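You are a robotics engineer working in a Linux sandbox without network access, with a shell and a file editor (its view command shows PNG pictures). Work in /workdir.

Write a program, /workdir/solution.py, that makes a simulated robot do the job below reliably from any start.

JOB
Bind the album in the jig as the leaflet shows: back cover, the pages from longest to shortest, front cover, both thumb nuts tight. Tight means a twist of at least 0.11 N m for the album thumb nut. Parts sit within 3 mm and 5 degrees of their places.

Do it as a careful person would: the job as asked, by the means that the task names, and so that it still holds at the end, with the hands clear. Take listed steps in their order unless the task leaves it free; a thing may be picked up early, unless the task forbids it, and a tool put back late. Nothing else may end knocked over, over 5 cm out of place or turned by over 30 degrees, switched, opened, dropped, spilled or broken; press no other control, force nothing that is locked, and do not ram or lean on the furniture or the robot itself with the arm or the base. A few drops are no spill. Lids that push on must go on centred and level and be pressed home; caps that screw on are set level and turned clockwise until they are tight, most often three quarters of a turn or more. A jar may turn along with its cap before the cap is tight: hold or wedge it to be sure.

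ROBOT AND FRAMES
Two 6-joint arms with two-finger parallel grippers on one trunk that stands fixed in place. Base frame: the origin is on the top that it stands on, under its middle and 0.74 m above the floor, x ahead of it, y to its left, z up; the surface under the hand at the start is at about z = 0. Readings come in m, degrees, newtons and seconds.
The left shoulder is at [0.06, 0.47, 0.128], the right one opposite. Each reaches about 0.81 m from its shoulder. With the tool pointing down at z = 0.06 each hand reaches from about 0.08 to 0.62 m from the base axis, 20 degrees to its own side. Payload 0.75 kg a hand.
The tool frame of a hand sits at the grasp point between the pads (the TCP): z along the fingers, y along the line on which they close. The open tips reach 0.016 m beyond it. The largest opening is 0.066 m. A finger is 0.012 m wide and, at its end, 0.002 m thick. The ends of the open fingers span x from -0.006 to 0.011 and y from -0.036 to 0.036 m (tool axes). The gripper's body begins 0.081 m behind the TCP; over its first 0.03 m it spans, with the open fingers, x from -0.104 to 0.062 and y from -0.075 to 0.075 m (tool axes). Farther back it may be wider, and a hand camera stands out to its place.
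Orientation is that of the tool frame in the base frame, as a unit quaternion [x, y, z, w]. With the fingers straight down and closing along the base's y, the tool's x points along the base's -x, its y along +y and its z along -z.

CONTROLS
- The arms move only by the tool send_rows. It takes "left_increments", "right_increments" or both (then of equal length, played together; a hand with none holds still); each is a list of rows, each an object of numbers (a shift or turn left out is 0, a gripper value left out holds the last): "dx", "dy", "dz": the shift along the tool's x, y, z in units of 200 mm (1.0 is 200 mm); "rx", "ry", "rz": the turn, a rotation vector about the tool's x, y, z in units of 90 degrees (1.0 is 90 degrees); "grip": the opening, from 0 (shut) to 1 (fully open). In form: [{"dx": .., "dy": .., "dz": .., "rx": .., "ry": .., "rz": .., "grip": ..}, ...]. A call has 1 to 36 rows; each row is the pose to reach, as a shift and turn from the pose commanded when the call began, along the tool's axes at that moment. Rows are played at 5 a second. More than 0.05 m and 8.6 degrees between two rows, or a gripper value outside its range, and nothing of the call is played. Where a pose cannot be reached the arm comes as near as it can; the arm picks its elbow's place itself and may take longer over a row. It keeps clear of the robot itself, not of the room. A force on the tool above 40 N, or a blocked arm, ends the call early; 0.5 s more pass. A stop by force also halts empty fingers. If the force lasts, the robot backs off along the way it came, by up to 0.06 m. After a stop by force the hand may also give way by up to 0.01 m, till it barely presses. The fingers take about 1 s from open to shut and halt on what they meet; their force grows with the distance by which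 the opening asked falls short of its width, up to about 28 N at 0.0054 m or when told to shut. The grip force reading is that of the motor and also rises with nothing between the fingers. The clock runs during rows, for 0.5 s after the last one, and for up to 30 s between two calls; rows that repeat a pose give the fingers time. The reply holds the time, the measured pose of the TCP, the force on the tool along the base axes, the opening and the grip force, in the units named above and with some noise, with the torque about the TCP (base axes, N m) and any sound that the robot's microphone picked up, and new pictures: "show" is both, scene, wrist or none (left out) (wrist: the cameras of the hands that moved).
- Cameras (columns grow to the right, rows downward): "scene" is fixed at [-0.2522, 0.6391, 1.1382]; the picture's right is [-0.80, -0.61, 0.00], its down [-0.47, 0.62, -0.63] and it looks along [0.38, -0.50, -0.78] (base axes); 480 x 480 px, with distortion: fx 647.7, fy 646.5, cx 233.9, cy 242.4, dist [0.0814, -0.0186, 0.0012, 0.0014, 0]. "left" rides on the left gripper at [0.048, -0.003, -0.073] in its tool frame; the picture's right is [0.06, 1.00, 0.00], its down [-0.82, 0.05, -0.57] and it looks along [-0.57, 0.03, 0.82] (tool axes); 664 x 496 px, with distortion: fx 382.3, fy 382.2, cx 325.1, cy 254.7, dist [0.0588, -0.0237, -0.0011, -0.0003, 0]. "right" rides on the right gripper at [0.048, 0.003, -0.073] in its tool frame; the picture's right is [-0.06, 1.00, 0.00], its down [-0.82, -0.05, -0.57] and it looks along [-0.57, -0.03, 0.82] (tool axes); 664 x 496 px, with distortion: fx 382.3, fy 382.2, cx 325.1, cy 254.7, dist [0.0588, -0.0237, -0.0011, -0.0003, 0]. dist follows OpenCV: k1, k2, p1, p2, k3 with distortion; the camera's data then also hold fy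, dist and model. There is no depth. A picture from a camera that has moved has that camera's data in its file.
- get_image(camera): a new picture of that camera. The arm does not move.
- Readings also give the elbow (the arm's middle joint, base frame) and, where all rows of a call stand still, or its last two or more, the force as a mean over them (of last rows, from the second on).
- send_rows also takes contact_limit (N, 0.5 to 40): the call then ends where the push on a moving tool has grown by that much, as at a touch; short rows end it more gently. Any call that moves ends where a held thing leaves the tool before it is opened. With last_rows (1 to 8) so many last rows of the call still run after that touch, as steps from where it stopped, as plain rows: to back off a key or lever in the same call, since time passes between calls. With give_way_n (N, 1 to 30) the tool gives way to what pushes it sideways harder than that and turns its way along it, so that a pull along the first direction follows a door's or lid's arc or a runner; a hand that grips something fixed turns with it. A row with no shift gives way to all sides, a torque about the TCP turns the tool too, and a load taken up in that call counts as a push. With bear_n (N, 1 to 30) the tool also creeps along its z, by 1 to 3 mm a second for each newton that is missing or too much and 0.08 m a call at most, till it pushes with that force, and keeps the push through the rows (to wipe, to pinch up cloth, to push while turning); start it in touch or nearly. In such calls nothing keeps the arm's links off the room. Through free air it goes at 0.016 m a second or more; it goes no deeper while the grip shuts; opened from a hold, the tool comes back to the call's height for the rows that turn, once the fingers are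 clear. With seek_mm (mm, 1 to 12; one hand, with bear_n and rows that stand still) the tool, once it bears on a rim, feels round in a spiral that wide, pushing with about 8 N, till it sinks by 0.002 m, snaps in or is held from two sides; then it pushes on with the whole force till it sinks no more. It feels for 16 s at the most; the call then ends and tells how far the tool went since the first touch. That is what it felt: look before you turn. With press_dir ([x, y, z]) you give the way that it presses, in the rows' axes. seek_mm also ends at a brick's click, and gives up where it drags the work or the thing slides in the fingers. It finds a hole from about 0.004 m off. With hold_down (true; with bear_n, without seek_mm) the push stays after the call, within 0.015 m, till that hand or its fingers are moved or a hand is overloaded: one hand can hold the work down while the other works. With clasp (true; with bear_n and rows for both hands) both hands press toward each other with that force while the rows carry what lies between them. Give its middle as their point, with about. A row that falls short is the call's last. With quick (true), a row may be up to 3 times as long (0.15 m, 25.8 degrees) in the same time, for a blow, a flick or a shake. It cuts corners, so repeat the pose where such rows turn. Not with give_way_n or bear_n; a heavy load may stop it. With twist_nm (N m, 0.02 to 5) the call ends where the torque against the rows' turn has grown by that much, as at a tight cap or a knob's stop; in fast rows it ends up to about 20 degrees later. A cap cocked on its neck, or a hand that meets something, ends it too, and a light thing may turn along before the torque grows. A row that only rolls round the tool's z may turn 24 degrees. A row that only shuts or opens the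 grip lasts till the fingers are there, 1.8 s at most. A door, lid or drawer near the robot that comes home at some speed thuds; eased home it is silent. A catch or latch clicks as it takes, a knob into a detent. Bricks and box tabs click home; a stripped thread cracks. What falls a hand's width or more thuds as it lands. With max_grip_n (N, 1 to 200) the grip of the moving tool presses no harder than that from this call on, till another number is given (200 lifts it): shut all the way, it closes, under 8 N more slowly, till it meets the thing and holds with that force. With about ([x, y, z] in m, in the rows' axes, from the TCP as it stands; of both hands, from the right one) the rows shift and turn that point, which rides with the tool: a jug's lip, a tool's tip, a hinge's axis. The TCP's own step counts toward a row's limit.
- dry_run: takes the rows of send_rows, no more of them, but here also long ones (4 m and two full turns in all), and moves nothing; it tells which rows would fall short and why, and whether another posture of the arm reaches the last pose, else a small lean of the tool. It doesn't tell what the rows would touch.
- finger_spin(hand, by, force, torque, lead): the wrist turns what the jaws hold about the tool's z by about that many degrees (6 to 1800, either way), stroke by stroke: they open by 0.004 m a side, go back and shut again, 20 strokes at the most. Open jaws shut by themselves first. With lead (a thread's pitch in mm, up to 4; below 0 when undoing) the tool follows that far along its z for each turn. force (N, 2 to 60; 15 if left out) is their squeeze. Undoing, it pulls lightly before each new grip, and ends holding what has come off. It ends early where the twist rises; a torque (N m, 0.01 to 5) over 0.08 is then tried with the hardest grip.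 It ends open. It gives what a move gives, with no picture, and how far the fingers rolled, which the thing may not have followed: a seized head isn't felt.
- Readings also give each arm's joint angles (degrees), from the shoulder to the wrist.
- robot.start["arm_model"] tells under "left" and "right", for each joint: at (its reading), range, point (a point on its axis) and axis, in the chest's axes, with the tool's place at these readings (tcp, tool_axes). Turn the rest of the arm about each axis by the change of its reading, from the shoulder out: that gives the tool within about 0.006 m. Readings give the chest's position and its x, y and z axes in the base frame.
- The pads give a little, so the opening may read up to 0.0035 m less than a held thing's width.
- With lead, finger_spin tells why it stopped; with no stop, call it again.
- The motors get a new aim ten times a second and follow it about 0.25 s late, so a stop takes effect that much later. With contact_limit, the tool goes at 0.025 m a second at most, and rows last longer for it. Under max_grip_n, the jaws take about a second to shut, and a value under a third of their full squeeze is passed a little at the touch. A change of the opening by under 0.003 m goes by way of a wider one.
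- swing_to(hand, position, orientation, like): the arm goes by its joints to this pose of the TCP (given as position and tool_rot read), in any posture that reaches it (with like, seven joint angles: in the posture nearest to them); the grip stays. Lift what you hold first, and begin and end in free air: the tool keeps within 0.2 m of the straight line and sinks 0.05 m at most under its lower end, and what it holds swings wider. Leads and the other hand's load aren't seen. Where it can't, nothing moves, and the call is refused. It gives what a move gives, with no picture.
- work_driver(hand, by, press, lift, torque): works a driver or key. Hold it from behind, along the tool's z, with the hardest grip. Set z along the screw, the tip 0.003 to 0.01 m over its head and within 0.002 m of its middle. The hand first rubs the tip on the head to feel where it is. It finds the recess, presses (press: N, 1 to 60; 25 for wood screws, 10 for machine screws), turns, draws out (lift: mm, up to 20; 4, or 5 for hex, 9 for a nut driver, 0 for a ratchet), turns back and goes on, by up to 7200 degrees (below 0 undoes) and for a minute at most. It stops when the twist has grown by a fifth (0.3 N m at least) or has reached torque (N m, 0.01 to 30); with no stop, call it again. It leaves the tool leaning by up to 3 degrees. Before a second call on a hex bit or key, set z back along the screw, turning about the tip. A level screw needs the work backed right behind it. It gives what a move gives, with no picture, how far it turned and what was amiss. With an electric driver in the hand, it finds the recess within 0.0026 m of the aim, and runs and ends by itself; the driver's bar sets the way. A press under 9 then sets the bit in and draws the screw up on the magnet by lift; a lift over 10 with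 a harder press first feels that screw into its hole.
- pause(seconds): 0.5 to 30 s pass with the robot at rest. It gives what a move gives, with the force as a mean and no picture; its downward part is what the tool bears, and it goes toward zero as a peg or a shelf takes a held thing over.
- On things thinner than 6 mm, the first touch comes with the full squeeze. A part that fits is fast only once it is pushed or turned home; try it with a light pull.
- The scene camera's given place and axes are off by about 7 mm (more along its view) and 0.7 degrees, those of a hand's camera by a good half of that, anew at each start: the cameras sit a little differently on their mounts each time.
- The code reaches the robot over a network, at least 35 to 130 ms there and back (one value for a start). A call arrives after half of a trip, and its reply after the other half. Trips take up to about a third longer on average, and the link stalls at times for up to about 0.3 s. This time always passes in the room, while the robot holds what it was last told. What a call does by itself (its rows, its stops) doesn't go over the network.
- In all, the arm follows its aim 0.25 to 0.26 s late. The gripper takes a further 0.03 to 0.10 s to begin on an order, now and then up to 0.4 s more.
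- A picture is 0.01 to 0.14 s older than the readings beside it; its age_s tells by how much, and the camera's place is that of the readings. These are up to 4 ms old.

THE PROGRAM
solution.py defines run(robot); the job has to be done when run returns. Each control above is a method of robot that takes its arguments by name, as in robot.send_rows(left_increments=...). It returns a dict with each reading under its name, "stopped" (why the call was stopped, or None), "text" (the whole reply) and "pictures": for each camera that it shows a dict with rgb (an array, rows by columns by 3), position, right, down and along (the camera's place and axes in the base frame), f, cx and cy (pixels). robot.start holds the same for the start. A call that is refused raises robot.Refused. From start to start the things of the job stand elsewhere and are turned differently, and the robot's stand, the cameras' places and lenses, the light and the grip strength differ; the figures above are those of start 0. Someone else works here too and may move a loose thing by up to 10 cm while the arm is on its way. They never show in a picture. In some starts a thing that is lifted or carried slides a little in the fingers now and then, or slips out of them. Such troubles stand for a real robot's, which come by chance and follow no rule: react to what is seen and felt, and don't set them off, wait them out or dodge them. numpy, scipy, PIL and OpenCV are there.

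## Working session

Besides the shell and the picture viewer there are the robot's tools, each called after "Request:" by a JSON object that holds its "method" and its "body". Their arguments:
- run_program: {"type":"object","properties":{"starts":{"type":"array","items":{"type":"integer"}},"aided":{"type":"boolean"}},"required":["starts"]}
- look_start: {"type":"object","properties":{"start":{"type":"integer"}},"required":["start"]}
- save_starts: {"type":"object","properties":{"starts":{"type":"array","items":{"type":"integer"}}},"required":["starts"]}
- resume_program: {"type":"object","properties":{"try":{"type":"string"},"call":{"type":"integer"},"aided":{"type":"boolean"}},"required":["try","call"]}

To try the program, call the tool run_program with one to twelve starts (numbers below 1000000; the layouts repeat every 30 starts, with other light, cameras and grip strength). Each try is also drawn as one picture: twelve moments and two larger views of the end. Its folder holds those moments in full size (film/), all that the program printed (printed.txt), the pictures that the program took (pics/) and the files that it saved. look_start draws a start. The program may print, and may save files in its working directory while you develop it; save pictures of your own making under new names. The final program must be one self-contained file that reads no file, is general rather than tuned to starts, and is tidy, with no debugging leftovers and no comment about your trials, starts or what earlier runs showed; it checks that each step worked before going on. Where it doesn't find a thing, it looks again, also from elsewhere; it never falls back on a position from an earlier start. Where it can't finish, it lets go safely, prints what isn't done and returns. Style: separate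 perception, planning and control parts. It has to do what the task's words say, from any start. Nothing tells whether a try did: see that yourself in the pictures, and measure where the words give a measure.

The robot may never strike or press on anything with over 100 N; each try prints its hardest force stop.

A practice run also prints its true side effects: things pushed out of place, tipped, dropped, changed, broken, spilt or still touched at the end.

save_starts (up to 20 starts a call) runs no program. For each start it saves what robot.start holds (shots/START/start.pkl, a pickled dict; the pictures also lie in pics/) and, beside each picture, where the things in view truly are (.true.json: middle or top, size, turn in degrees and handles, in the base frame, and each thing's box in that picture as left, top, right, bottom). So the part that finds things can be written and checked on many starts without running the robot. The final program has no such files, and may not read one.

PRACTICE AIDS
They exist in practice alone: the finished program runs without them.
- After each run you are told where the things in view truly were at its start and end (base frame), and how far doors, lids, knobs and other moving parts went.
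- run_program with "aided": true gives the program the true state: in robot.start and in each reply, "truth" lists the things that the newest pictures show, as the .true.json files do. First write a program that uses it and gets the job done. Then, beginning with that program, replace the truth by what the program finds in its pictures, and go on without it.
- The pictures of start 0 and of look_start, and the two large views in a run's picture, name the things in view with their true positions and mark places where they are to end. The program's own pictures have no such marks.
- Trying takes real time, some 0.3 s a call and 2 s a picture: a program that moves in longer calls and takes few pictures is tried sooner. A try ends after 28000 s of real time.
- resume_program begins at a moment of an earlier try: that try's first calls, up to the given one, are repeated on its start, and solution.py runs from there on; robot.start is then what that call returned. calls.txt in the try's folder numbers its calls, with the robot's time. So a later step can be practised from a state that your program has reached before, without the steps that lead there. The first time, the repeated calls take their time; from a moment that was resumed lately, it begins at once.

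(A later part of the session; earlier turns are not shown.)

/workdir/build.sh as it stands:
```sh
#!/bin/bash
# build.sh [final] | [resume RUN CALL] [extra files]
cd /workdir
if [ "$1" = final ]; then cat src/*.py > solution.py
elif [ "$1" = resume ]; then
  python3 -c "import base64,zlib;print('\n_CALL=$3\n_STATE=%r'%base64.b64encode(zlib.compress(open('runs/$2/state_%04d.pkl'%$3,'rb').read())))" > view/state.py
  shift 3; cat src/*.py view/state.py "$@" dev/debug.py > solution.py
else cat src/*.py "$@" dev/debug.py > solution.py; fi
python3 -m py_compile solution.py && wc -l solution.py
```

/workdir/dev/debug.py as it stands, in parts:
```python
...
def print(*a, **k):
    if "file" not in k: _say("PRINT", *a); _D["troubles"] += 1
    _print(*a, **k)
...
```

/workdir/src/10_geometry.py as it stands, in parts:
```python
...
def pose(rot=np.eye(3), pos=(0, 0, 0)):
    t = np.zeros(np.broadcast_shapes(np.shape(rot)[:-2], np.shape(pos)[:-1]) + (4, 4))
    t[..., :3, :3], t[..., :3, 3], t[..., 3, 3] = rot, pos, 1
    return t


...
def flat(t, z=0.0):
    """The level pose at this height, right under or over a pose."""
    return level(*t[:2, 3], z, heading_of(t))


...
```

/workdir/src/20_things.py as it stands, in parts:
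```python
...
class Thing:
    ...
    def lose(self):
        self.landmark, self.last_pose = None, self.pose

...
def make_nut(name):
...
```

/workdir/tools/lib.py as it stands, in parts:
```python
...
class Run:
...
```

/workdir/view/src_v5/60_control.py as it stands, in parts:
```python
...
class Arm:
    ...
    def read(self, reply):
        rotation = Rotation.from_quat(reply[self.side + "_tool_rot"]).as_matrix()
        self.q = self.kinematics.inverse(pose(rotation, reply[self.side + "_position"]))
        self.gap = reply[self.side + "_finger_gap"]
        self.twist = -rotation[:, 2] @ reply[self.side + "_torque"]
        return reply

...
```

```bash
cd /workdir && ls runs/033_start81 | head -30; cat dev/patch1.py; grep -n "STEP\|PRINT\|PICK" runs/033_start81/log.txt | tail -22; sed -n '660,700p' runs/033_start81/calls.txt | cut -c1-150; cat tools/lib.py
```

```text
calls.txt
dbg.pkl
film
film.png
fit_001.jpg
fit_002.jpg
fit_003.jpg
fit_004.jpg
fit_005.jpg
fit_006.jpg
fit_007.jpg
fit_008.jpg
fit_009.jpg
fit_010.jpg
fit_011.jpg
fit_012.jpg
fit_013.jpg
fit_014.jpg
fit_015.jpg
fit_016.jpg
fit_017.jpg
fit_018.jpg
fit_019.jpg
fit_020.jpg
fit_021.jpg
fit_022.jpg
fit_023.jpg
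fit_024.jpg
fit_025.jpg
fit_026.jpg


def _patch(b):
    s = b.scene
    s.album = s.sheets[6]; s.things.insert(0, s.album); s.sheets[7].under = []; s.sheets[7].posts = np.zeros((0, 2)); s.sheets[7].lose()
    b.to_do = [s.sheets[7]] + s.nuts
297:[339.7 c188 p39] PICK green page left [304.47 324.9   16.     2.36   0.  ] grip [ 11.17   0.   -14.15   0.   -10.     0.  ] cost 0.6 lean 0
355:[392.5 c229 p46] STEP yellow page
365:[408.5 c234 p47] PICK yellow page right [ 342.25 -474.54   15.99    3.53    0.03] grip [  9.    0.  -12.5   0.    0.    0. ] cost 0.0 lean 0
419:[469.6 c276 p54] STEP orange page
426:[472.5 c279 p55] PICK orange page right [ 332.96 -322.76   15.98    3.44    0.03] grip [ -0.    0.  -12.5   0.    0.    0. ] cost 0.0 lean 0
474:[524.3 c316 p62] STEP red page
483:[539.9 c321 p63] PICK red page left [313.91 173.93  15.98   2.82   0.01] grip [ 10.09   0.   -13.39   0.    -5.     0.  ] cost 0.4 lean 0
537:[590.1 c361 p70] STEP front cover
545:[592.9 c364 p71] PICK front cover left [310.5  249.54  15.98   2.62   0.05] grip [ 10.09   0.   -13.39   0.    -5.     0.  ] cost 0.3 lean 0
607:[672.5 c419 p83] STEP first thumb nut
616:[684.1 c423 p84] PICK first thumb nut left [193.61 130.22   4.93   1.62   0.  ] grip [  0.77   0.   -21.35   0.    -5.     0.  ] cost 0.1 lean 0
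672:[729.1 c462 p91] STEP first thumb nut
895:[1046.2 c663 p123] STEP second thumb nut
903:[1051.5 c666 p124] PICK second thumb nut right [ 207.46 -292.38    7.82   -0.92    0.  ] grip [ -0.   0. -21.   0.   0.   0.] cost 0.0 lean 0
926:[1072.2 c683 p127] PRINT the right arm stopped: stopped in row 6 (right hand): the held thing left the tool; the commanded pose is now the measured one
969:[1184.9 c747 p146] PRINT the second thumb nut is not found
1010:[1299.8 c808 p165] PRINT the second thumb nut is not found
1051:[1414.8 c869 p184] PRINT the second thumb nut is not found
1092:[1530.2 c930 p203] PRINT the second thumb nut is not found
1133:[1645.6 c991 p222] PRINT the second thumb nut is not found
1174:[1761.0 c1052 p241] PRINT the second thumb nut is not found
1176:[1768.2 c1053 p241] PRINT not done: second thumb nut
660 1044.1 s send_rows
661 1045.1 s send_rows
662 1046.2 s pause
663 1046.3 s get_image
664 1050.4 s send_rows
665 1051.5 s pause
666 1051.6 s get_image
667 1054.9 s send_rows
668 1056.0 s pause
669 1056.1 s get_image
670 1057.9 s send_rows
671 1059.1 s pause
672 1059.2 s get_image
673 1060.5 s send_rows
674 1061.6 s send_rows
675 1062.7 s send_rows
676 1063.7 s send_rows
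677 1064.7 s send_rows
678 1065.8 s send_rows
679 1067.4 s send_rows
680 1068.8 s send_rows
681 1069.9 s pause
682 1070.0 s get_image
683 1072.2 s send_rows
684 1073.8 s pause
685 1075.4 s send_rows
686 1076.7 s send_rows
687 1078.1 s send_rows
688 1079.5 s send_rows
689 1080.6 s pause
690 1080.7 s get_image
691 1084.5 s send_rows
692 1085.7 s pause
693 1085.8 s get_image
694 1092.0 s send_rows
695 1093.1 s pause
696 1093.2 s get_image
697 1099.8 s send_rows
698 1100.9 s pause
699 1101.0 s get_image
700 1103.3 s send_rows
import os; os.environ['OMP_NUM_THREADS']=os.environ['OPENBLAS_NUM_THREADS']='1'
import glob,pickle,json,time
for _f in sorted(glob.glob('/workdir/src/*.py')): exec(compile(open(_f).read(),_f,'exec'))
np.set_printoptions(linewidth=200,suppress=True,precision=2)
def reading(r,h): return pose(Rotation.from_quat(r[h+'_tool_rot']).as_matrix(),r[h+'_position'])
def campose(p): return pose(Rotation.from_matrix(np.array([p['right'],p['down'],p['along']]).T).as_matrix(),p['position'])
PAL=np.array([(110,110,110),(255,240,200),(110,60,30),(220,170,100),(140,50,180),(40,80,220),(30,160,60),(255,220,0),(255,120,0),(220,20,20),(0,0,0)],np.uint8)
def labimg(v): return PAL[v.labels]
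def save(name,ims,cols,sc=1):
    h=max(i.shape[0] for i in ims);w=max(i.shape[1] for i in ims);o=np.zeros((h*((len(ims)+cols-1)//cols),w*cols,3),np.uint8)
    for k,i in enumerate(ims): o[k//cols*h:k//cols*h+i.shape[0],k%cols*w:k%cols*w+i.shape[1]]=i
    cv2.imwrite(name,cv2.resize(o,None,fx=sc,fy=sc,interpolation=cv2.INTER_AREA)[...,::-1])
def overlay(v,items,im=None):
    im=np.ascontiguousarray(v.rgb.astype(np.uint8)) if im is None else im
    for th,at,oth in items:
        P,px,n,m,sl=outline(v,th,at,oth)
        if not len(P): continue
        o,ok=find_edges(v,px,n,m,3);o/=sl
        for a,k,e in zip(px,ok,o): cv2.circle(im,tuple((a*16).round().astype(int)),20,(0,255,255) if k and abs(e)<1.5 else (255,0,255),-1,cv2.LINE_AA,4)
        if th.holes:
            for a in find_rims(v,th,at,oth,2)[1]: cv2.circle(im,tuple((a*16).round().astype(int)),14,(255,255,255),-1,cv2.LINE_AA,4)
    return im
import sys, types
class _Un(pickle.Unpickler):
    def find_class(s, m, n): return globals()[n] if m == 'sol' else super().find_class(m, n)
class Run:
    def __init__(s, tag):
        s.R = glob.glob('/workdir/runs/%s*' % tag)[0]
        s.D = pickle.load(open(s.R + '/dbg.pkl', 'rb'))
        fs = sorted(glob.glob(s.R + '/pics/*.png'), key=lambda f: int(f.split('/')[-1].split('_')[0]))
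        s.files = fs[-s.D['pics']:]
        s.states = sorted(glob.glob(s.R + '/state_*.pkl'))
    def state(s, k=-1): return _Un(open(s.states[k], 'rb')).load()
    def view(s, n):
        f = s.files[n - 1]; j = json.load(open(f[:-3] + 'json')); j['rgb'] = cv2.imread(f)[..., ::-1].copy(); j.setdefault('f', j.get('fx'))
        v = View(j); _, v.side, v.q, v.gap, v.wh, v.mount = [x for x in s.D['shots'] if x[0] == n][0]; v.sort_materials(v.wh, inv(v.mount), v.gap); return v
    def shot(s, n, b=None):
        v = s.view(n); b = b or s.state(); return Shot(b.models[v.side], v.q, v)
def crop(im, c, r, sc):
    im = np.pad(im, ((r, r), (r, r), (0, 0))); x, y = int(c[0]), int(c[1])
    return cv2.resize(im[y:y + 2 * r, x:x + 2 * r], None, fx=sc, fy=sc, interpolation=cv2.INTER_CUBIC)
```

```bash
cd /workdir && ls runs/033_start81/state* && cat > dev/patch2.py <<'EOF'


def _renew(b):
    s = b.scene
    for n in s.nuts:
        m = make_nut(n.name); n.solids, n.holes = m.solids, m.holes
    if not hasattr(b, "way_back"): b.way_back = None
def _patch(b):
    _renew(b)
    s = b.scene; n = s.nuts[1]; n.home = flat(n.pose, n.pose[2, 3]); n.lose()
    a = b.arms["right"]; a.read(a.robot.start); a.aim = a.q.copy(); a.way = np.zeros(6); a.parked = False
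    b.arms["left"].read(a.robot.start); b.arms["left"].parked = True
    import pickle
    b.arms["left"].aim = _AIM
EOF
python3 - <<'EOF'
exec(open('/workdir/tools/lib.py').read())
r=Run('033_start81')
m=[x for x in r.D['moves'] if x[0]=='left' and x[1]<1072][-1]
print(m)
open('/workdir/dev/patch2.py','a').write('_AIM = np.array(%r)\n'%[float(v) for v in m[5]])
EOF
./build.sh resume 033_start81 663 dev/patch2.py; sed -n 895,930p runs/033_start81/log.txt | cut -c1-220
```

```text
runs/033_start81/state_0032.pkl
runs/033_start81/state_0074.pkl
runs/033_start81/state_0119.pkl
runs/033_start81/state_0162.pkl
runs/033_start81/state_0182.pkl
runs/033_start81/state_0229.pkl
runs/033_start81/state_0276.pkl
runs/033_start81/state_0316.pkl
runs/033_start81/state_0361.pkl
runs/033_start81/state_0419.pkl
runs/033_start81/state_0462.pkl
runs/033_start81/state_0663.pkl
('left', 1011.7, array([1.28, 0.48, 0.99, 0.19, 1.77, 1.27]), array([1.28, 0.48, 1.  , 0.18, 1.76, 1.27]), array([-0.01, -0.46,  2.12, -0.01,  1.52, -0.04]), array([-0.01, -0.47,  2.12, -0.  ,  1.52, -0.05]), array([-0.01, -0.47,  2.14,  0.  ,  1.52, -0.05]))
1936 solution.py
[1046.2 c663 p123] STEP second thumb nut
[1050.4 c664 p123]   move r to [ 306.48  -59.41  115.   -122.21    0.  ] err [ 3.15  0.19  2.63  0.45 -0.03  0.54] F [-4.1, -8.4, -1.6]
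[1051.5 c666 p124]   posts [0.66 0.46 0.86 0.09]
[1051.5 c666 p124]     fit front cover 0.99 93/93 d [-1.11 -0.13 -0.01  0.27 -0.19  0.14] sd [0.08 0.05 0.17 0.68 0.24 0.09]
[1051.5 c666 p124]     fit first thumb nut 0.93 100/41 d [-1.13  0.11  0.99  0.38  0.56 -0.13] sd [0.46 0.18 0.58 0.61 0.61 2.98]
[1051.5 c666 p124]     fit post 0.89 16/18 d [ 0.28 -0.56 -0.01  0.01  0.    0.  ] sd [0.08 0.1  0.1  0.1  0.1  0.1 ]
[1051.5 c666 p124]   noticed [('front cover', array([287.07, -47.33,  44.7 , -90.78,   0.  ]))] misfits [0.68 2.43]
[1051.5 c666 p124]   album [287.06 -47.32  44.68 -90.8    0.29]
[1051.5 c666 p124] PICK second thumb nut right [ 207.46 -292.38    7.82   -0.92    0.  ] grip [ -0.   0. -21.   0.   0.   0.] cost 0.0 lean 0
[1054.9 c667 p124]   move r to [ 207.46 -292.38   98.82 -129.68    0.  ] err [ 2.01 -0.56  0.49  0.24 -0.06 -0.32] F [2.9, 5.4, 0.9]
[1056.0 c669 p125]   posts [0.66 0.46 0.86 0.09]
[1056.0 c669 p125]     fit front cover 0.98 40/41 d [-0.66 -0.02  0.19  0.02  0.02 -0.93] sd [2.12 0.97 1.25 0.68 0.88 0.94]
[1056.0 c669 p125]     fit second thumb nut 0.96 94/34 d [ 1.39 -0.12 -1.49  0.04  0.07  0.07] sd [0.25 0.22 0.47 0.71 0.79 3.  ]
[1056.0 c669 p125]   noticed [('front cover', array([286.9 , -47.16,  44.7 , -90.86,   0.  ]))] misfits [1.67 0.86]
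[1057.9 c670 p125]   move r to [ 208.48 -292.49   55.43 -129.89    0.  ] err [-0.01 -0.93  0.29 -0.07 -0.04  0.35] F [0.5, -0.2, 2.8]
[1059.1 c672 p126]     fit second thumb nut 0.98 108/46 d [ 0.37 -0.21 -0.35 -0.03 -0.12  0.28] sd [0.2  0.18 0.29 0.55 0.56 2.97]
[1059.1 c672 p126]   noticed [] misfits [0.93]
[1060.5 c673 p126]   move r to [ 208.65 -292.59   50.89 -129.94    0.  ] err [-0.29 -0.81  0.32 -0.06  0.48  0.09] F [-0.2, 0.0, 1.6]
[1061.6 c674 p126]   move r to [ 208.65 -292.59   46.24 -129.94    0.  ] err [-0.04  0.21  0.3  -0.21 -0.34 -0.34] F [0.6, 0.8, 3.9]
[1061.6 c674 p126]   lowered, left 0.3
[1062.7 c675 p126]   move r to [ 208.65 -292.59   40.11 -129.94    0.  ] err [ 0.05  0.34  1.1  -0.25  0.02 -0.09] F [1.2, 0.3, 3.3]
[1063.7 c676 p126]   move r to [ 208.65 -292.59   34.23 -129.94    0.  ] err [ 0.51  0.56  0.33 -0.27  0.03 -0.  ] F [0.0, 0.3, 2.3]
[1064.7 c677 p126]   move r to [ 208.65 -292.59   30.9  -129.94    0.  ] err [-0.31  0.09 -0.48 -0.27  0.03 -0.01] F [0.9, -0.3, 2.9]
[1065.8 c678 p126]   move r to [ 208.65 -292.59   27.24 -129.94    0.  ] err [-0.54 -0.69 -0.15 -0.18 -0.18  0.14] F [0.9, 1.8, 3.5]
[1065.8 c678 p126]   lowered, left -0.2
[1067.4 c679 p126]   opening r 0 -> 0.0204 22.4
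[1068.8 c680 p126]   move r to [ 208.02 -293.98   46.1  -130.33    0.02] err [-0.6   0.41  0.67 -0.16  0.15 -0.11] F [-0.7, -1.4, -4.6]
[1069.9 c682 p127]     fit second thumb nut 0.96 65/24 d [ 0.98 -0.15  0.31  0.17 -0.89 -0.03] sd [0.34 0.15 0.35 0.57 0.63 2.  ]
[1069.9 c682 p127]   held True [  1.54   0.14 -20.56  -0.02   0.71   0.11]
[1072.2 c683 p127] send_rows {} STOPPED stopped in row 6 (right hand): the held thing left the tool; the commanded pose is now the measured one
[1072.2 c683 p127]    TEXT ['stopped in row 6 (right hand): the held thing left the tool; the commanded pose is now the measured one']
[1072.2 c683 p127] PRINT the right arm stopped: stopped in row 6 (right hand): the held thing left the tool; the commanded pose is now the measured one
[1075.4 c685 p127]   opening r 35 -> 0.0352 0.0
[1076.7 c686 p127]   move r to [ 206.47 -294.32  115.   -130.34    0.33] err [-0.79 -1.66 -1.11  0.17 -0.06 -0.07] F [-0.7, 0.7, -3.9]
[1078.1 c687 p127]   opening r 66 -> 0.0663 0.1
[1079.5 c688 p127]   move r to [ 169.7  -339.75  170.   -130.08    0.  ] err [ 0.62  1.77 -2.46 -0.09  0.01 -0.15] F [-1.1, -0.3, -3.4]
```

Request:
{"method": "resume_program", "body": {"try": "033_start81", "call": 683}}

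```text
start 81: the program ran to its end; ended at 1251 s after 148 calls; force stops 7, the hardest at 47 N; side effects: album front is still touched; album nut1 is still touched; picture: runs/034_start81/film.png
truly, at the start (base frame, m): binding jig middle [0.285, -0.08, 0.013], turned -90.0 degrees; album back cover middle [0.313, 0.101, 0.034], turned 3.0 degrees; album page middle [0.338, -0.395, 0.018], turned 4.0 degrees; album page middle [0.327, -0.244, 0.018], turned 4.0 degrees; album page middle [0.299, 0.329, 0.018], turned 3.0 degrees; album page middle [0.344, -0.471, 0.018], turned 4.0 degrees; album page middle [0.333, -0.32, 0.018], turned 4.0 degrees; album page middle [0.308, 0.177, 0.018], turned 3.0 degrees; album front cover middle [0.304, 0.253, 0.018], turned 3.0 degrees; album thumb nut middle [0.189, 0.132, 0.013], turned -87.0 degrees; album thumb nut middle [0.208, -0.29, 0.013], turned -86.0 degrees; album leaflet middle [0.566, -0.064, 0.133], turned -88.0 degrees; first album board middle [0.281, 0.214, 0.008], turned -87.0 degrees; second album board middle [0.311, -0.359, 0.008], turned -86.0 degrees
truly, at the end (base frame, m): binding jig middle [0.285, -0.08, 0.013], turned -90.0 degrees; album back cover middle [0.237, -0.368, 0.029], turned -120.0 degrees; album page middle [0.24, -0.365, 0.018], turned -120.0 degrees; album page middle [0.243, -0.361, 0.021], turned -120.0 degrees; album page middle [0.245, -0.356, 0.024], turned -120.0 degrees; album page middle [0.247, -0.353, 0.027], turned -120.0 degrees; album page middle [0.25, -0.349, 0.031], turned -120.0 degrees; album page middle [0.252, -0.345, 0.034], turned -120.0 degrees; album front cover middle [0.254, -0.341, 0.037], turned -120.0 degrees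; album thumb nut middle [0.299, 0.072, 0.013], turned -107.0 degrees; album thumb nut middle [0.254, -0.375, 0.051], turned -79.0 degrees; second album board middle [0.312, -0.359, 0.008], turned -86.0 degrees; first album board middle [0.281, 0.214, 0.008], turned -87.0 degrees; album leaflet middle [0.566, -0.064, 0.133], turned -88.0 degrees
the second thumb nut does not sit on a post
the second thumb nut does not sit on a post
the front cover is not seen where it was
the right arm stopped: stopped in row 2 (right hand): the force on the tool passed its limit at 40 N (the readings are from after the stop); the commanded pose is now the measured one
the right arm stopped: stopped in row 2 (right hand): the force on the tool passed its limit at 41 N (the readings are from after the stop); the commanded pose is now the measured one
the right arm stopped: stopped in row 2 (right hand): the force on the tool passed its limit at 42 N (the readings are from after the stop); the commanded pose is now the measured one
the right arm stopped: stopped in row 2 (right hand): the force on the tool passed its limit at 47 N (the readings are from after the stop); the commanded pose is now the measured one
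the right arm stopped: stopped in row 2 (right hand): the force on the tool passed its limit at 44 N (the readings are from after the stop); the commanded pose is now the measured one
the right arm stopped: stopped in row 2 (right hand): the force on the tool passed its limit at 40 N (the readings are from after the stop); the commanded pose is now the measured one
the right arm stopped: stopped in row 2 (right hand): the force on the tool passed its limit at 40 N (the readings are from after the stop); the commanded pose is now the measured one
 line 1567, in recover
    self.put_back()
    ~~~~~~~~~~~~~^^
  File "solution.py", line 1557, in put_back
    arm.rest(1.0)
    ~~~~~~~~^^^^^
  File "solution.py", line 1233, in rest
    self.read(self.robot.pause(seconds=seconds))
              ~~~~~~~~~~~~~~~~^^^^^^^^^^^^^^^^^
  File "solution.py", line 1854, in g
    if _D["t"] - s.start["t"] > _LIMITS[0] or _D["troubles"] > _LIMITS[1]: raise RuntimeError("practice budget used up")
                                                                           ^^^^^^^^^^^^^^^^^^^^^^^^^^^^^^^^^^^^^^^^^^^^^
RuntimeError: practice budget used up
```

```bash
cd /workdir && grep -v "    fit\|  move\|posts" runs/034_start81/log.txt | cut -c1-230 | head -70
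```

```text
[1073.4 c664 p0]   opening r 35 -> 0.0351 0.1
[1076.0 c666 p0]   opening r 66 -> 0.0658 0.1
[1078.6 c669 p1]   find second thumb nut pic 1 [ 251.45 -378.34    5.35   -0.17    0.  ]
[1078.6 c669 p1] STEP second thumb nut
[1084.4 c672 p2]   find first thumb nut pic 2 [303.41  68.67   6.05  -0.23   0.  ]
[1084.4 c672 p2]   noticed [('front cover', array([288.48, -48.85,  44.67, -89.35,   0.01])), ('first thumb nut', array([303.41,  68.67,   6.05,  -0.23,   0.  ]))] misfits [1.41 1.34]
[1084.4 c672 p2]   album [288.47 -48.83  44.19 -89.36   0.23]
[1084.4 c672 p2] PICK second thumb nut right [ 251.44 -378.33    5.33   -0.57    0.  ] grip [ -0.   0. -21.   0.   0.   0.] cost 0.0 lean 0
[1090.5 c675 p3]   noticed [] misfits [1.14]
[1093.7 c678 p4]   noticed [] misfits [0.83]
[1096.3 c679 p4]   opening r 35 -> 0.035 0.1
[1098.3 c681 p4]   lowered, left 0.1
[1102.5 c685 p4]   lowered, left 0.1
[1103.9 c686 p4]   opening r 0 -> 0.0207 22.0
[1106.5 c689 p5]   held True [  0.06   0.09 -20.2   -0.31  -0.83   0.27]
[1112.9 c693 p6]   held True [ -0.26   0.11 -19.65   0.41  -1.14   0.28]
[1112.9 c693 p6]   noticed [('front cover', array([288.68, -48.7 ,  44.65, -89.38,   0.01]))] misfits [1.22]
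[1112.9 c693 p6]   album [288.78 -48.59  44.27 -89.4    0.16]
[1118.0 c697 p6]   lowered, left 0.7
[1119.1 c699 p7]   held True [ -0.23   0.11 -19.72   0.33  -1.08   0.28]
[1121.7 c701 p7]   lowered, left 0.2
[1127.9 c707 p7]   lowered, left 1.7
[1129.0 c709 p8]   held True [ -0.45   0.14 -19.29   0.52  -1.73   0.26]
[1131.3 c710 p8]   opening r 35 -> 0.0354 0.0
[1134.5 c712 p8]   opening r 66 -> 0.0657 0.1
[1135.6 c714 p9]   check_at True
[1135.6 c714 p9] PRINT the second thumb nut does not sit on a post
[1135.6 c714 p9] STEP second thumb nut
[1138.3 c717 p10]   noticed [('front cover', array([289.53, -48.15,  44.69, -90.88,   0.  ]))] misfits [0.45 1.04 2.61]
[1138.3 c717 p10]   album [289.52 -48.14  44.59 -90.89   0.19]
[1138.3 c717 p10] PICK second thumb nut right [307.56 -77.86  54.02  52.13   0.01] grip [ -0.   0. -21.   0.   0.   0.] cost 0.0 lean 0
[1141.4 c720 p11]   noticed [('front cover', array([289.65, -48.07,  44.68, -90.86,   0.01]))] misfits [1.09 0.63 1.37]
[1144.8 c723 p12]   noticed [('front cover', array([289.7 , -48.09,  44.67, -90.87,   0.01]))] misfits [1.14 1.38 2.  ]
[1147.5 c724 p12]   opening r 35 -> 0.0354 0.0
[1150.6 c727 p12]   lowered, left 0.1
[1153.7 c730 p12]   lowered, left 0.7
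[1154.9 c731 p12]   opening r 0 -> 0.0208 21.9
[1157.4 c734 p13]   held True [ -0.19  -0.04 -21.58  -0.31   0.48   0.18]
[1159.9 c737 p14]   held True [ -0.14  -0.04 -21.74  -0.41   0.77   0.23]
[1159.9 c737 p14]   noticed [('front cover', array([290.02, -48.06,  44.67, -90.8 ,   0.01]))] misfits [5.56]
[1159.9 c737 p14]   album [291.82 -47.4   45.68 -90.43   0.13]
[1165.2 c741 p14]   lowered, left -0.1
[1166.3 c743 p15]   held True [ -0.14  -0.05 -21.72  -0.48   0.68   0.26]
[1167.8 c744 p15]   lowered, left -0.6
[1175.1 c751 p15]   lowered, left 2.1
[1176.2 c753 p16]   held True [  0.09   0.1  -21.35   0.75  -1.52   0.25]
[1178.5 c754 p16]   opening r 35 -> 0.0357 0.1
[1181.7 c756 p16]   opening r 66 -> 0.066 0.0
[1182.8 c758 p17]   check_at True
[1182.8 c758 p17] PRINT the second thumb nut does not sit on a post
[1182.8 c758 p17] STEP second thumb nut
[1185.6 c761 p18]   noticed [('front cover', array([289.31, -48.72,  44.68, -90.84,   0.  ]))] misfits [1.18 0.79 2.57]
[1185.6 c761 p18]   album [289.3  -48.69  44.28 -90.86   0.26]
[1185.6 c761 p18] PICK second thumb nut right [307.36 -78.32  53.96  49.98   0.  ] grip [ -0.   0. -21.   0.   0.   0.] cost 0.0 lean 0
[1188.7 c764 p19]   noticed [('front cover', array([289.44, -48.7 ,  44.67, -90.81,   0.01]))] misfits [1.01 0.78 1.65]
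[1192.0 c767 p20]   noticed [('front cover', array([289.52, -48.62,  44.66, -90.86,   0.02]))] misfits [1.04 1.31 1.8 ]
[1195.3 c768 p20]   opening r 35 -> 0.0349 0.1
[1197.5 c770 p20]   lowered, left -0.2
[1200.9 c773 p20]   lowered, left 0.3
[1202.1 c774 p20]   opening r 0 -> 0.0205 22.3
[1204.6 c777 p21]   held True [ -0.64  -0.01 -20.32  -0.39   0.62  -0.12]
[1207.1 c780 p22]   held True [ -0.61   0.   -20.4   -0.38   0.73  -0.09]
[1207.1 c780 p22]   noticed [] misfits []
[1209.6 c783 p23]   held True [ -0.6    0.02 -20.41  -0.27   0.76  -0.07]
[1209.6 c783 p23]   find front cover pic 23 False
[1209.6 c783 p23]   noticed [] misfits []
[1209.6 c783 p23] PRINT the front cover is not seen where it was
[1217.7 c787 p23] send_rows {} STOPPED stopped in row 2 (right hand): the force on the tool passed its limit at 40 N (the readings are from after the stop); the commanded pose is now the measured one
[1217.7 c787 p23]    TEXT ['stops so far: 1, the hardest at 40 N', 'stopped in row 2 (right hand): the force on the tool passed its limit at 40 N (the readings are from after the stop); the commanded pose is now the measured one']
[1217.7 c787 p23] PRINT the right arm stopped: stopped in row 2 (right hand): the force on the tool passed its limit at 40 N (the readings are from after the stop); the commanded pose is now the measured one
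```

View /workdir/runs/034_start81/film.png

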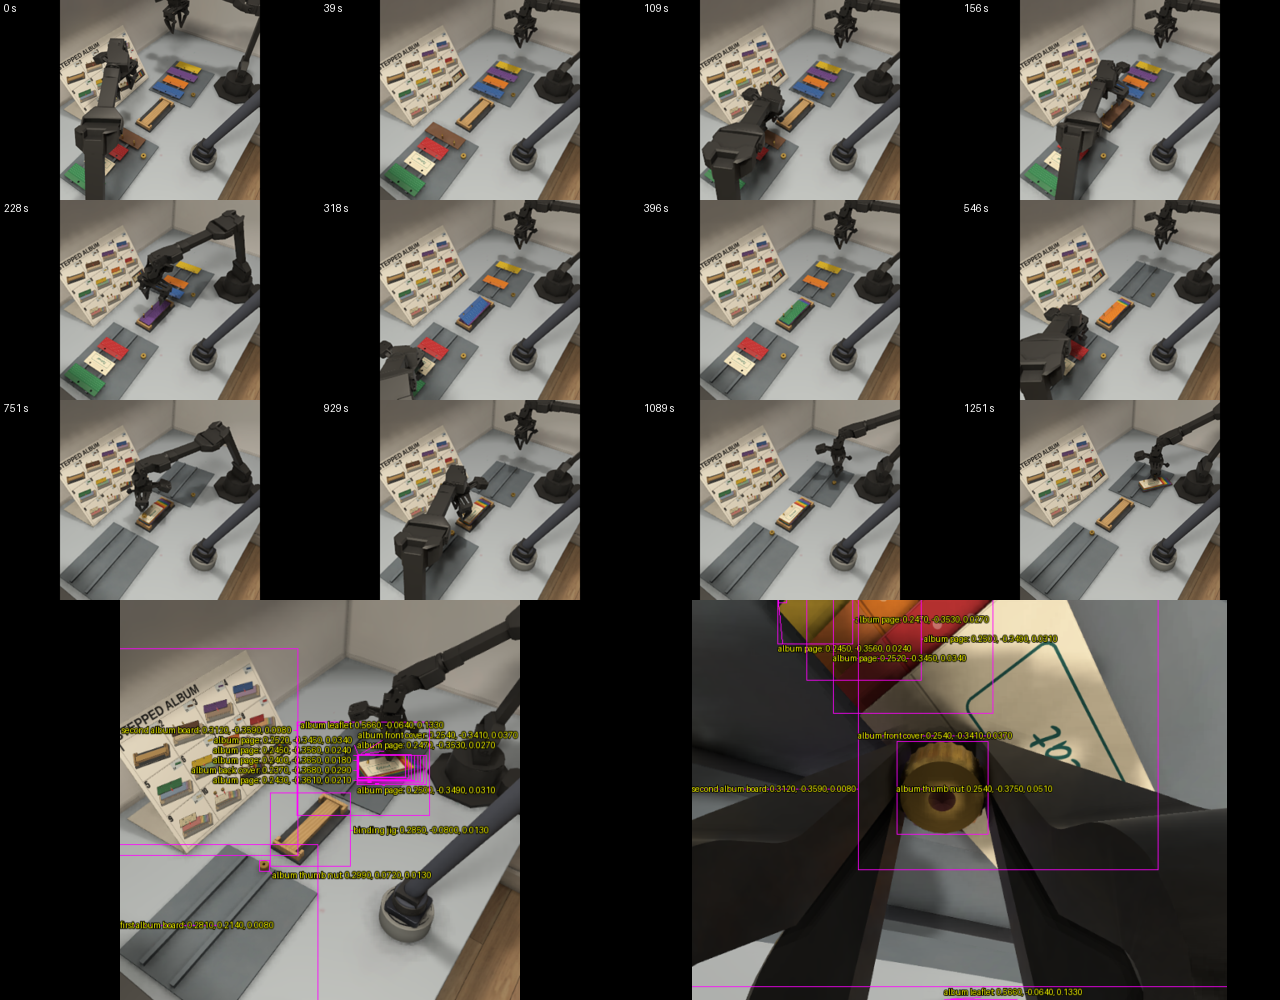

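```bash
cd /workdir && sed -n '1,125p' runs/034_start81/log.txt | cut -c1-200 | grep -v "  move\|posts"; cat tools/mont.py
```

```text
[1073.4 c664 p0]   opening r 35 -> 0.0351 0.1
[1076.0 c666 p0]   opening r 66 -> 0.0658 0.1
[1078.6 c669 p1]   find second thumb nut pic 1 [ 251.45 -378.34    5.35   -0.17    0.  ]
[1078.6 c669 p1] STEP second thumb nut
[1084.4 c672 p2]   find first thumb nut pic 2 [303.41  68.67   6.05  -0.23   0.  ]
[1084.4 c672 p2]     fit front cover 1.00 99/96 d [ 0.58  1.26 -0.53  0.15 -0.23  1.58] sd [0.08 0.05 0.18 0.72 0.26 0.09]
[1084.4 c672 p2]     fit first thumb nut 0.14 11/42 d [-4.67 -2.34  1.18 -0.04 -0.4  -0.01] sd [0.64 0.22 0.79 0.85 0.78 3.  ]
[1084.4 c672 p2]     fit first thumb nut 0.94 77/27 d [  3.94  32.67 -30.99  -2.97   0.91   0.01] sd [0.4  1.97 1.76 0.65 0.74 1.  ]
[1084.4 c672 p2]     fit first thumb nut 0.59 50/28 d [-1.04  3.62  0.78 -0.32  0.31  0.01] sd [0.18 1.08 1.12 0.69 0.6  1.  ]
[1084.4 c672 p2]     fit first thumb nut 0.63 31/37 d [ 10.5   11.81   1.28 -26.67  -1.31   0.  ] sd [2.58 1.92 1.24 1.39 0.92 1.  ]
[1084.4 c672 p2]     fit first thumb nut 0.50 31/32 d [ 2.01  4.79  4.65  4.73 -5.26 -0.  ] sd [3.61 2.06 1.88 1.35 0.98 1.  ]
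[1084.4 c672 p2]     fit first thumb nut 0.57 42/31 d [ 9.92 -1.69 12.83  3.9  -3.03  0.07] sd [2.4  0.3  1.79 1.49 1.23 1.  ]
[1084.4 c672 p2]     fit first thumb nut 0.52 45/33 d [10.54 -9.02  7.48  1.06 -0.6  -0.  ] sd [2.6  1.87 1.44 1.12 0.95 1.  ]
[1084.4 c672 p2]     fit first thumb nut 0.63 22/34 d [-1.32 -4.13 -0.22 -2.16 -1.39 -0.01] sd [3.69 3.13 0.99 2.51 1.56 1.  ]
[1084.4 c672 p2]     fit first thumb nut 0.46 27/33 d [ 2.33 -7.06 -7.16 -2.85  4.54  0.15] sd [3.57 1.64 2.14 1.02 0.74 1.  ]
[1084.4 c672 p2]     fit first thumb nut 0.58 38/29 d [ 10.32   0.67 -15.26   3.94   8.38   0.03] sd [3.31 0.42 2.18 1.31 0.8  1.  ]
[1084.4 c672 p2]     fit first thumb nut 0.45 35/34 d [10.25  5.81 -8.19 -7.67 -1.55 -0.01] sd [1.52 1.31 0.7  0.55 0.66 1.  ]
[1084.4 c672 p2]     fit post 0.94 16/17 d [-0.68  0.35  0.    0.   -0.01 -0.  ] sd [0.11 0.08 0.1  0.1  0.1  0.1 ]
[1084.4 c672 p2]     fit post 1.00 19/18 d [-0.52 -1.94 -0.01  0.01 -0.   -0.  ] sd [0.08 0.1  0.1  0.1  0.1  0.1 ]
[1084.4 c672 p2]   noticed [('front cover', array([288.48, -48.85,  44.67, -89.35,   0.01])), ('first thumb nut', array([303.41,  68.67,   6.05,  -0.23,   0.  ]))] misfits [1.41 1.34]
[1084.4 c672 p2]   album [288.47 -48.83  44.19 -89.36   0.23]
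[1084.4 c672 p2] PICK second thumb nut right [ 251.44 -378.33    5.33   -0.57    0.  ] grip [ -0.   0. -21.   0.   0.   0.] cost 0.0 lean 0
[1090.5 c675 p3]     fit second thumb nut 0.92 96/40 d [-0.65  0.58  0.42 -0.26  0.35  0.05] sd [0.29 0.19 0.48 0.75 0.76 2.99]
[1090.5 c675 p3]   noticed [] misfits [1.14]
[1093.7 c678 p4]     fit second thumb nut 0.94 91/43 d [-0.08 -0.19  0.4  -0.16  0.32  0.01] sd [0.24 0.16 0.29 0.63 0.63 2.99]
[1093.7 c678 p4]   noticed [] misfits [0.83]
[1096.3 c679 p4]   opening r 35 -> 0.035 0.1
[1098.3 c681 p4]   lowered, left 0.1
[1102.5 c685 p4]   lowered, left 0.1
[1103.9 c686 p4]   opening r 0 -> 0.0207 22.0
[1106.5 c689 p5]     fit second thumb nut 0.97 63/24 d [-0.09 -0.2   0.89 -0.51  0.83  0.  ] sd [0.29 0.11 0.27 0.46 0.54 2.  ]
[1106.5 c689 p5]   held True [  0.06   0.09 -20.2   -0.31  -0.83   0.27]
[1112.9 c693 p6]     fit second thumb nut 0.94 62/24 d [-0.43  0.22  0.56  0.72  0.32  0.01] sd [0.29 0.12 0.3  0.47 0.5  2.  ]
[1112.9 c693 p6]   held True [ -0.26   0.11 -19.65   0.41  -1.14   0.28]
[1112.9 c693 p6]     fit front cover 1.00 90/90 d [-0.22  0.22 -0.43  0.07 -0.15 -0.06] sd [0.06 0.04 0.24 0.85 0.27 0.08]
[1112.9 c693 p6]     fit post 0.90 18/20 d [ 0.    0.53  0.01 -0.   -0.   -0.  ] sd [0.13 0.1  0.1  0.1  0.1  0.1 ]
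[1112.9 c693 p6]   noticed [('front cover', array([288.68, -48.7 ,  44.65, -89.38,   0.01]))] misfits [1.22]
[1112.9 c693 p6]   album [288.78 -48.59  44.27 -89.4    0.16]
[1118.0 c697 p6]   lowered, left 0.7
[1119.1 c699 p7]     fit second thumb nut 0.92 61/23 d [ 0.06 -0.02 -0.07 -0.08 -0.07 -0.  ] sd [0.32 0.13 0.33 0.48 0.54 2.  ]
[1119.1 c699 p7]   held True [ -0.23   0.11 -19.72   0.33  -1.08   0.28]
[1121.7 c701 p7]   lowered, left 0.2
[1127.9 c707 p7]   lowered, left 1.7
[1129.0 c709 p8]     fit second thumb nut 0.96 66/24 d [-0.44  0.04  0.44  0.19  0.65 -0.02] sd [0.29 0.11 0.29 0.45 0.48 2.  ]
[1129.0 c709 p8]   held True [ -0.45   0.14 -19.29   0.52  -1.73   0.26]
[1131.3 c710 p8]   opening r 35 -> 0.0354 0.0
[1134.5 c712 p8]   opening r 66 -> 0.0657 0.1
[1135.6 c714 p9]     fit second thumb nut 0.92 88/42 d [ 0.15  0.13  2.11  0.27  1.27 -0.06] sd [0.33 0.21 0.46 0.88 0.83 1.99]
[1135.6 c714 p9]   check_at True
[1135.6 c714 p9] PRINT the second thumb nut does not sit on a post
[1135.6 c714 p9] STEP second thumb nut
[1138.3 c717 p10]     fit front cover 0.92 92/93 d [-0.53  0.85 -0.07  0.17 -0.04 -1.5 ] sd [0.09 0.04 0.18 0.62 0.25 0.09]
[1138.3 c717 p10]     fit first thumb nut 1.00 106/42 d [ 0.07  1.26 -0.31 -0.1   0.32 -0.08] sd [0.18 0.86 0.77 0.51 0.57 2.99]
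[1138.3 c717 p10]     fit second thumb nut 0.95 98/41 d [ 0.3  -0.01 -1.59 -0.38  0.17 -0.14] sd [0.19 0.18 0.3  0.71 0.63 3.  ]
[1138.3 c717 p10]     fit post 1.00 17/17 d [-0.57 -1.62 -0.    0.02 -0.   -0.  ] sd [0.11 0.08 0.1  0.1  0.1  0.1 ]
[1138.3 c717 p10]   noticed [('front cover', array([289.53, -48.15,  44.69, -90.88,   0.  ]))] misfits [0.45 1.04 2.61]
[1138.3 c717 p10]   album [289.52 -48.14  44.59 -90.89   0.19]
[1138.3 c717 p10] PICK second thumb nut right [307.56 -77.86  54.02  52.13   0.01] grip [ -0.   0. -21.   0.   0.   0.] cost 0.0 lean 0
[1141.4 c720 p11]     fit front cover 0.99 97/97 d [-0.25  0.26 -0.36  0.11 -0.16  0.02] sd [0.08 0.05 0.27 0.7  0.28 0.1 ]
[1141.4 c720 p11]     fit first thumb nut 0.99 101/38 d [ 0.22  0.76 -0.47  0.03 -0.    0.01] sd [0.17 1.01 0.99 0.58 0.64 2.99]
[1141.4 c720 p11]     fit second thumb nut 0.89 88/40 d [-0.06  0.04  0.58  0.1   0.44  0.19] sd [0.3  0.2  0.67 0.8  0.73 2.99]
[1141.4 c720 p11]     fit post 1.00 15/15 d [ 0.15  0.09 -0.    0.    0.   -0.  ] sd [0.12 0.09 0.1  0.1  0.1  0.1 ]
[1141.4 c720 p11]   noticed [('front cover', array([289.65, -48.07,  44.68, -90.86,   0.01]))] misfits [1.09 0.63 1.37]
[1144.8 c723 p12]     fit front cover 0.99 113/114 d [ 0.05  0.14 -0.28  0.06 -0.19 -0.04] sd [0.07 0.05 0.18 0.6  0.17 0.08]
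[1144.8 c723 p12]     fit first thumb nut 0.99 103/40 d [ 0.16  0.96 -0.84  0.48 -0.15 -0.02] sd [0.14 1.06 0.81 0.48 0.52 2.99]
[1144.8 c723 p12]     fit second thumb nut 0.85 87/39 d [-0.36  0.01 -0.01  0.37  0.88  0.28] sd [0.3  0.17 0.43 0.69 0.62 2.96]
[1144.8 c723 p12]     fit post 0.94 16/17 d [ 0.4  -0.05 -0.01  0.    0.   -0.  ] sd [0.13 0.08 0.1  0.1  0.1  0.1 ]
[1144.8 c723 p12]   noticed [('front cover', array([289.7 , -48.09,  44.67, -90.87,   0.01]))] misfits [1.14 1.38 2.  ]
[1147.5 c724 p12]   opening r 35 -> 0.0354 0.0
[1150.6 c727 p12]   lowered, left 0.1
[1153.7 c730 p12]   lowered, left 0.7
[1154.9 c731 p12]   opening r 0 -> 0.0208 21.9
[1157.4 c734 p13]     fit second thumb nut 1.00 69/24 d [ 0.23 -0.08  0.12 -0.18 -0.79  0.05] sd [0.28 0.11 0.29 0.47 0.54 1.99]
[1157.4 c734 p13]   held True [ -0.19  -0.04 -21.58  -0.31   0.48   0.18]
[1159.9 c737 p14]     fit second thumb nut 1.00 71/24 d [ 0.16 -0.03 -0.16 -0.1  -0.29  0.05] sd [0.28 0.12 0.28 0.48 0.53 1.99]
[1159.9 c737 p14]   held True [ -0.14  -0.04 -21.74  -0.41   0.77   0.23]
[1159.9 c737 p14]     fit front cover 0.65 49/66 d [-0.55  2.1   0.97 -0.05 -0.11  0.45] sd [0.44 0.16 0.73 0.99 0.94 0.2 ]
[1159.9 c737 p14]     fit post 0.00 0/17 d [ 0. -0.  0.  0. -0.  0.] sd [0.8 0.8 0.1 0.1 0.1 0.1]
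[1159.9 c737 p14]   noticed [('front cover', array([290.02, -48.06,  44.67, -90.8 ,   0.01]))] misfits [5.56]
[1159.9 c737 p14]   album [291.82 -47.4   45.68 -90.43   0.13]
import sys
from PIL import Image, ImageDraw
out=sys.argv[1]; cols=int(sys.argv[2]); sc=float(sys.argv[3]); fs=sys.argv[4:]
ims=[Image.open(f).convert('RGB') for f in fs]
w=int(max(i.width for i in ims)*sc); h=int(max(i.height for i in ims)*sc)
im=Image.new('RGB',(w*cols,h*((len(ims)+cols-1)//cols)))
for k,(i,f) in enumerate(zip(ims,fs)):
    j=i.resize((int(i.width*sc),int(i.height*sc)),Image.LANCZOS)
    ImageDraw.Draw(j).text((3,3),f.split('/')[-1],fill=(255,255,0))
    im.paste(j,((k%cols)*w,(k//cols)*h))
im.save(out)
```

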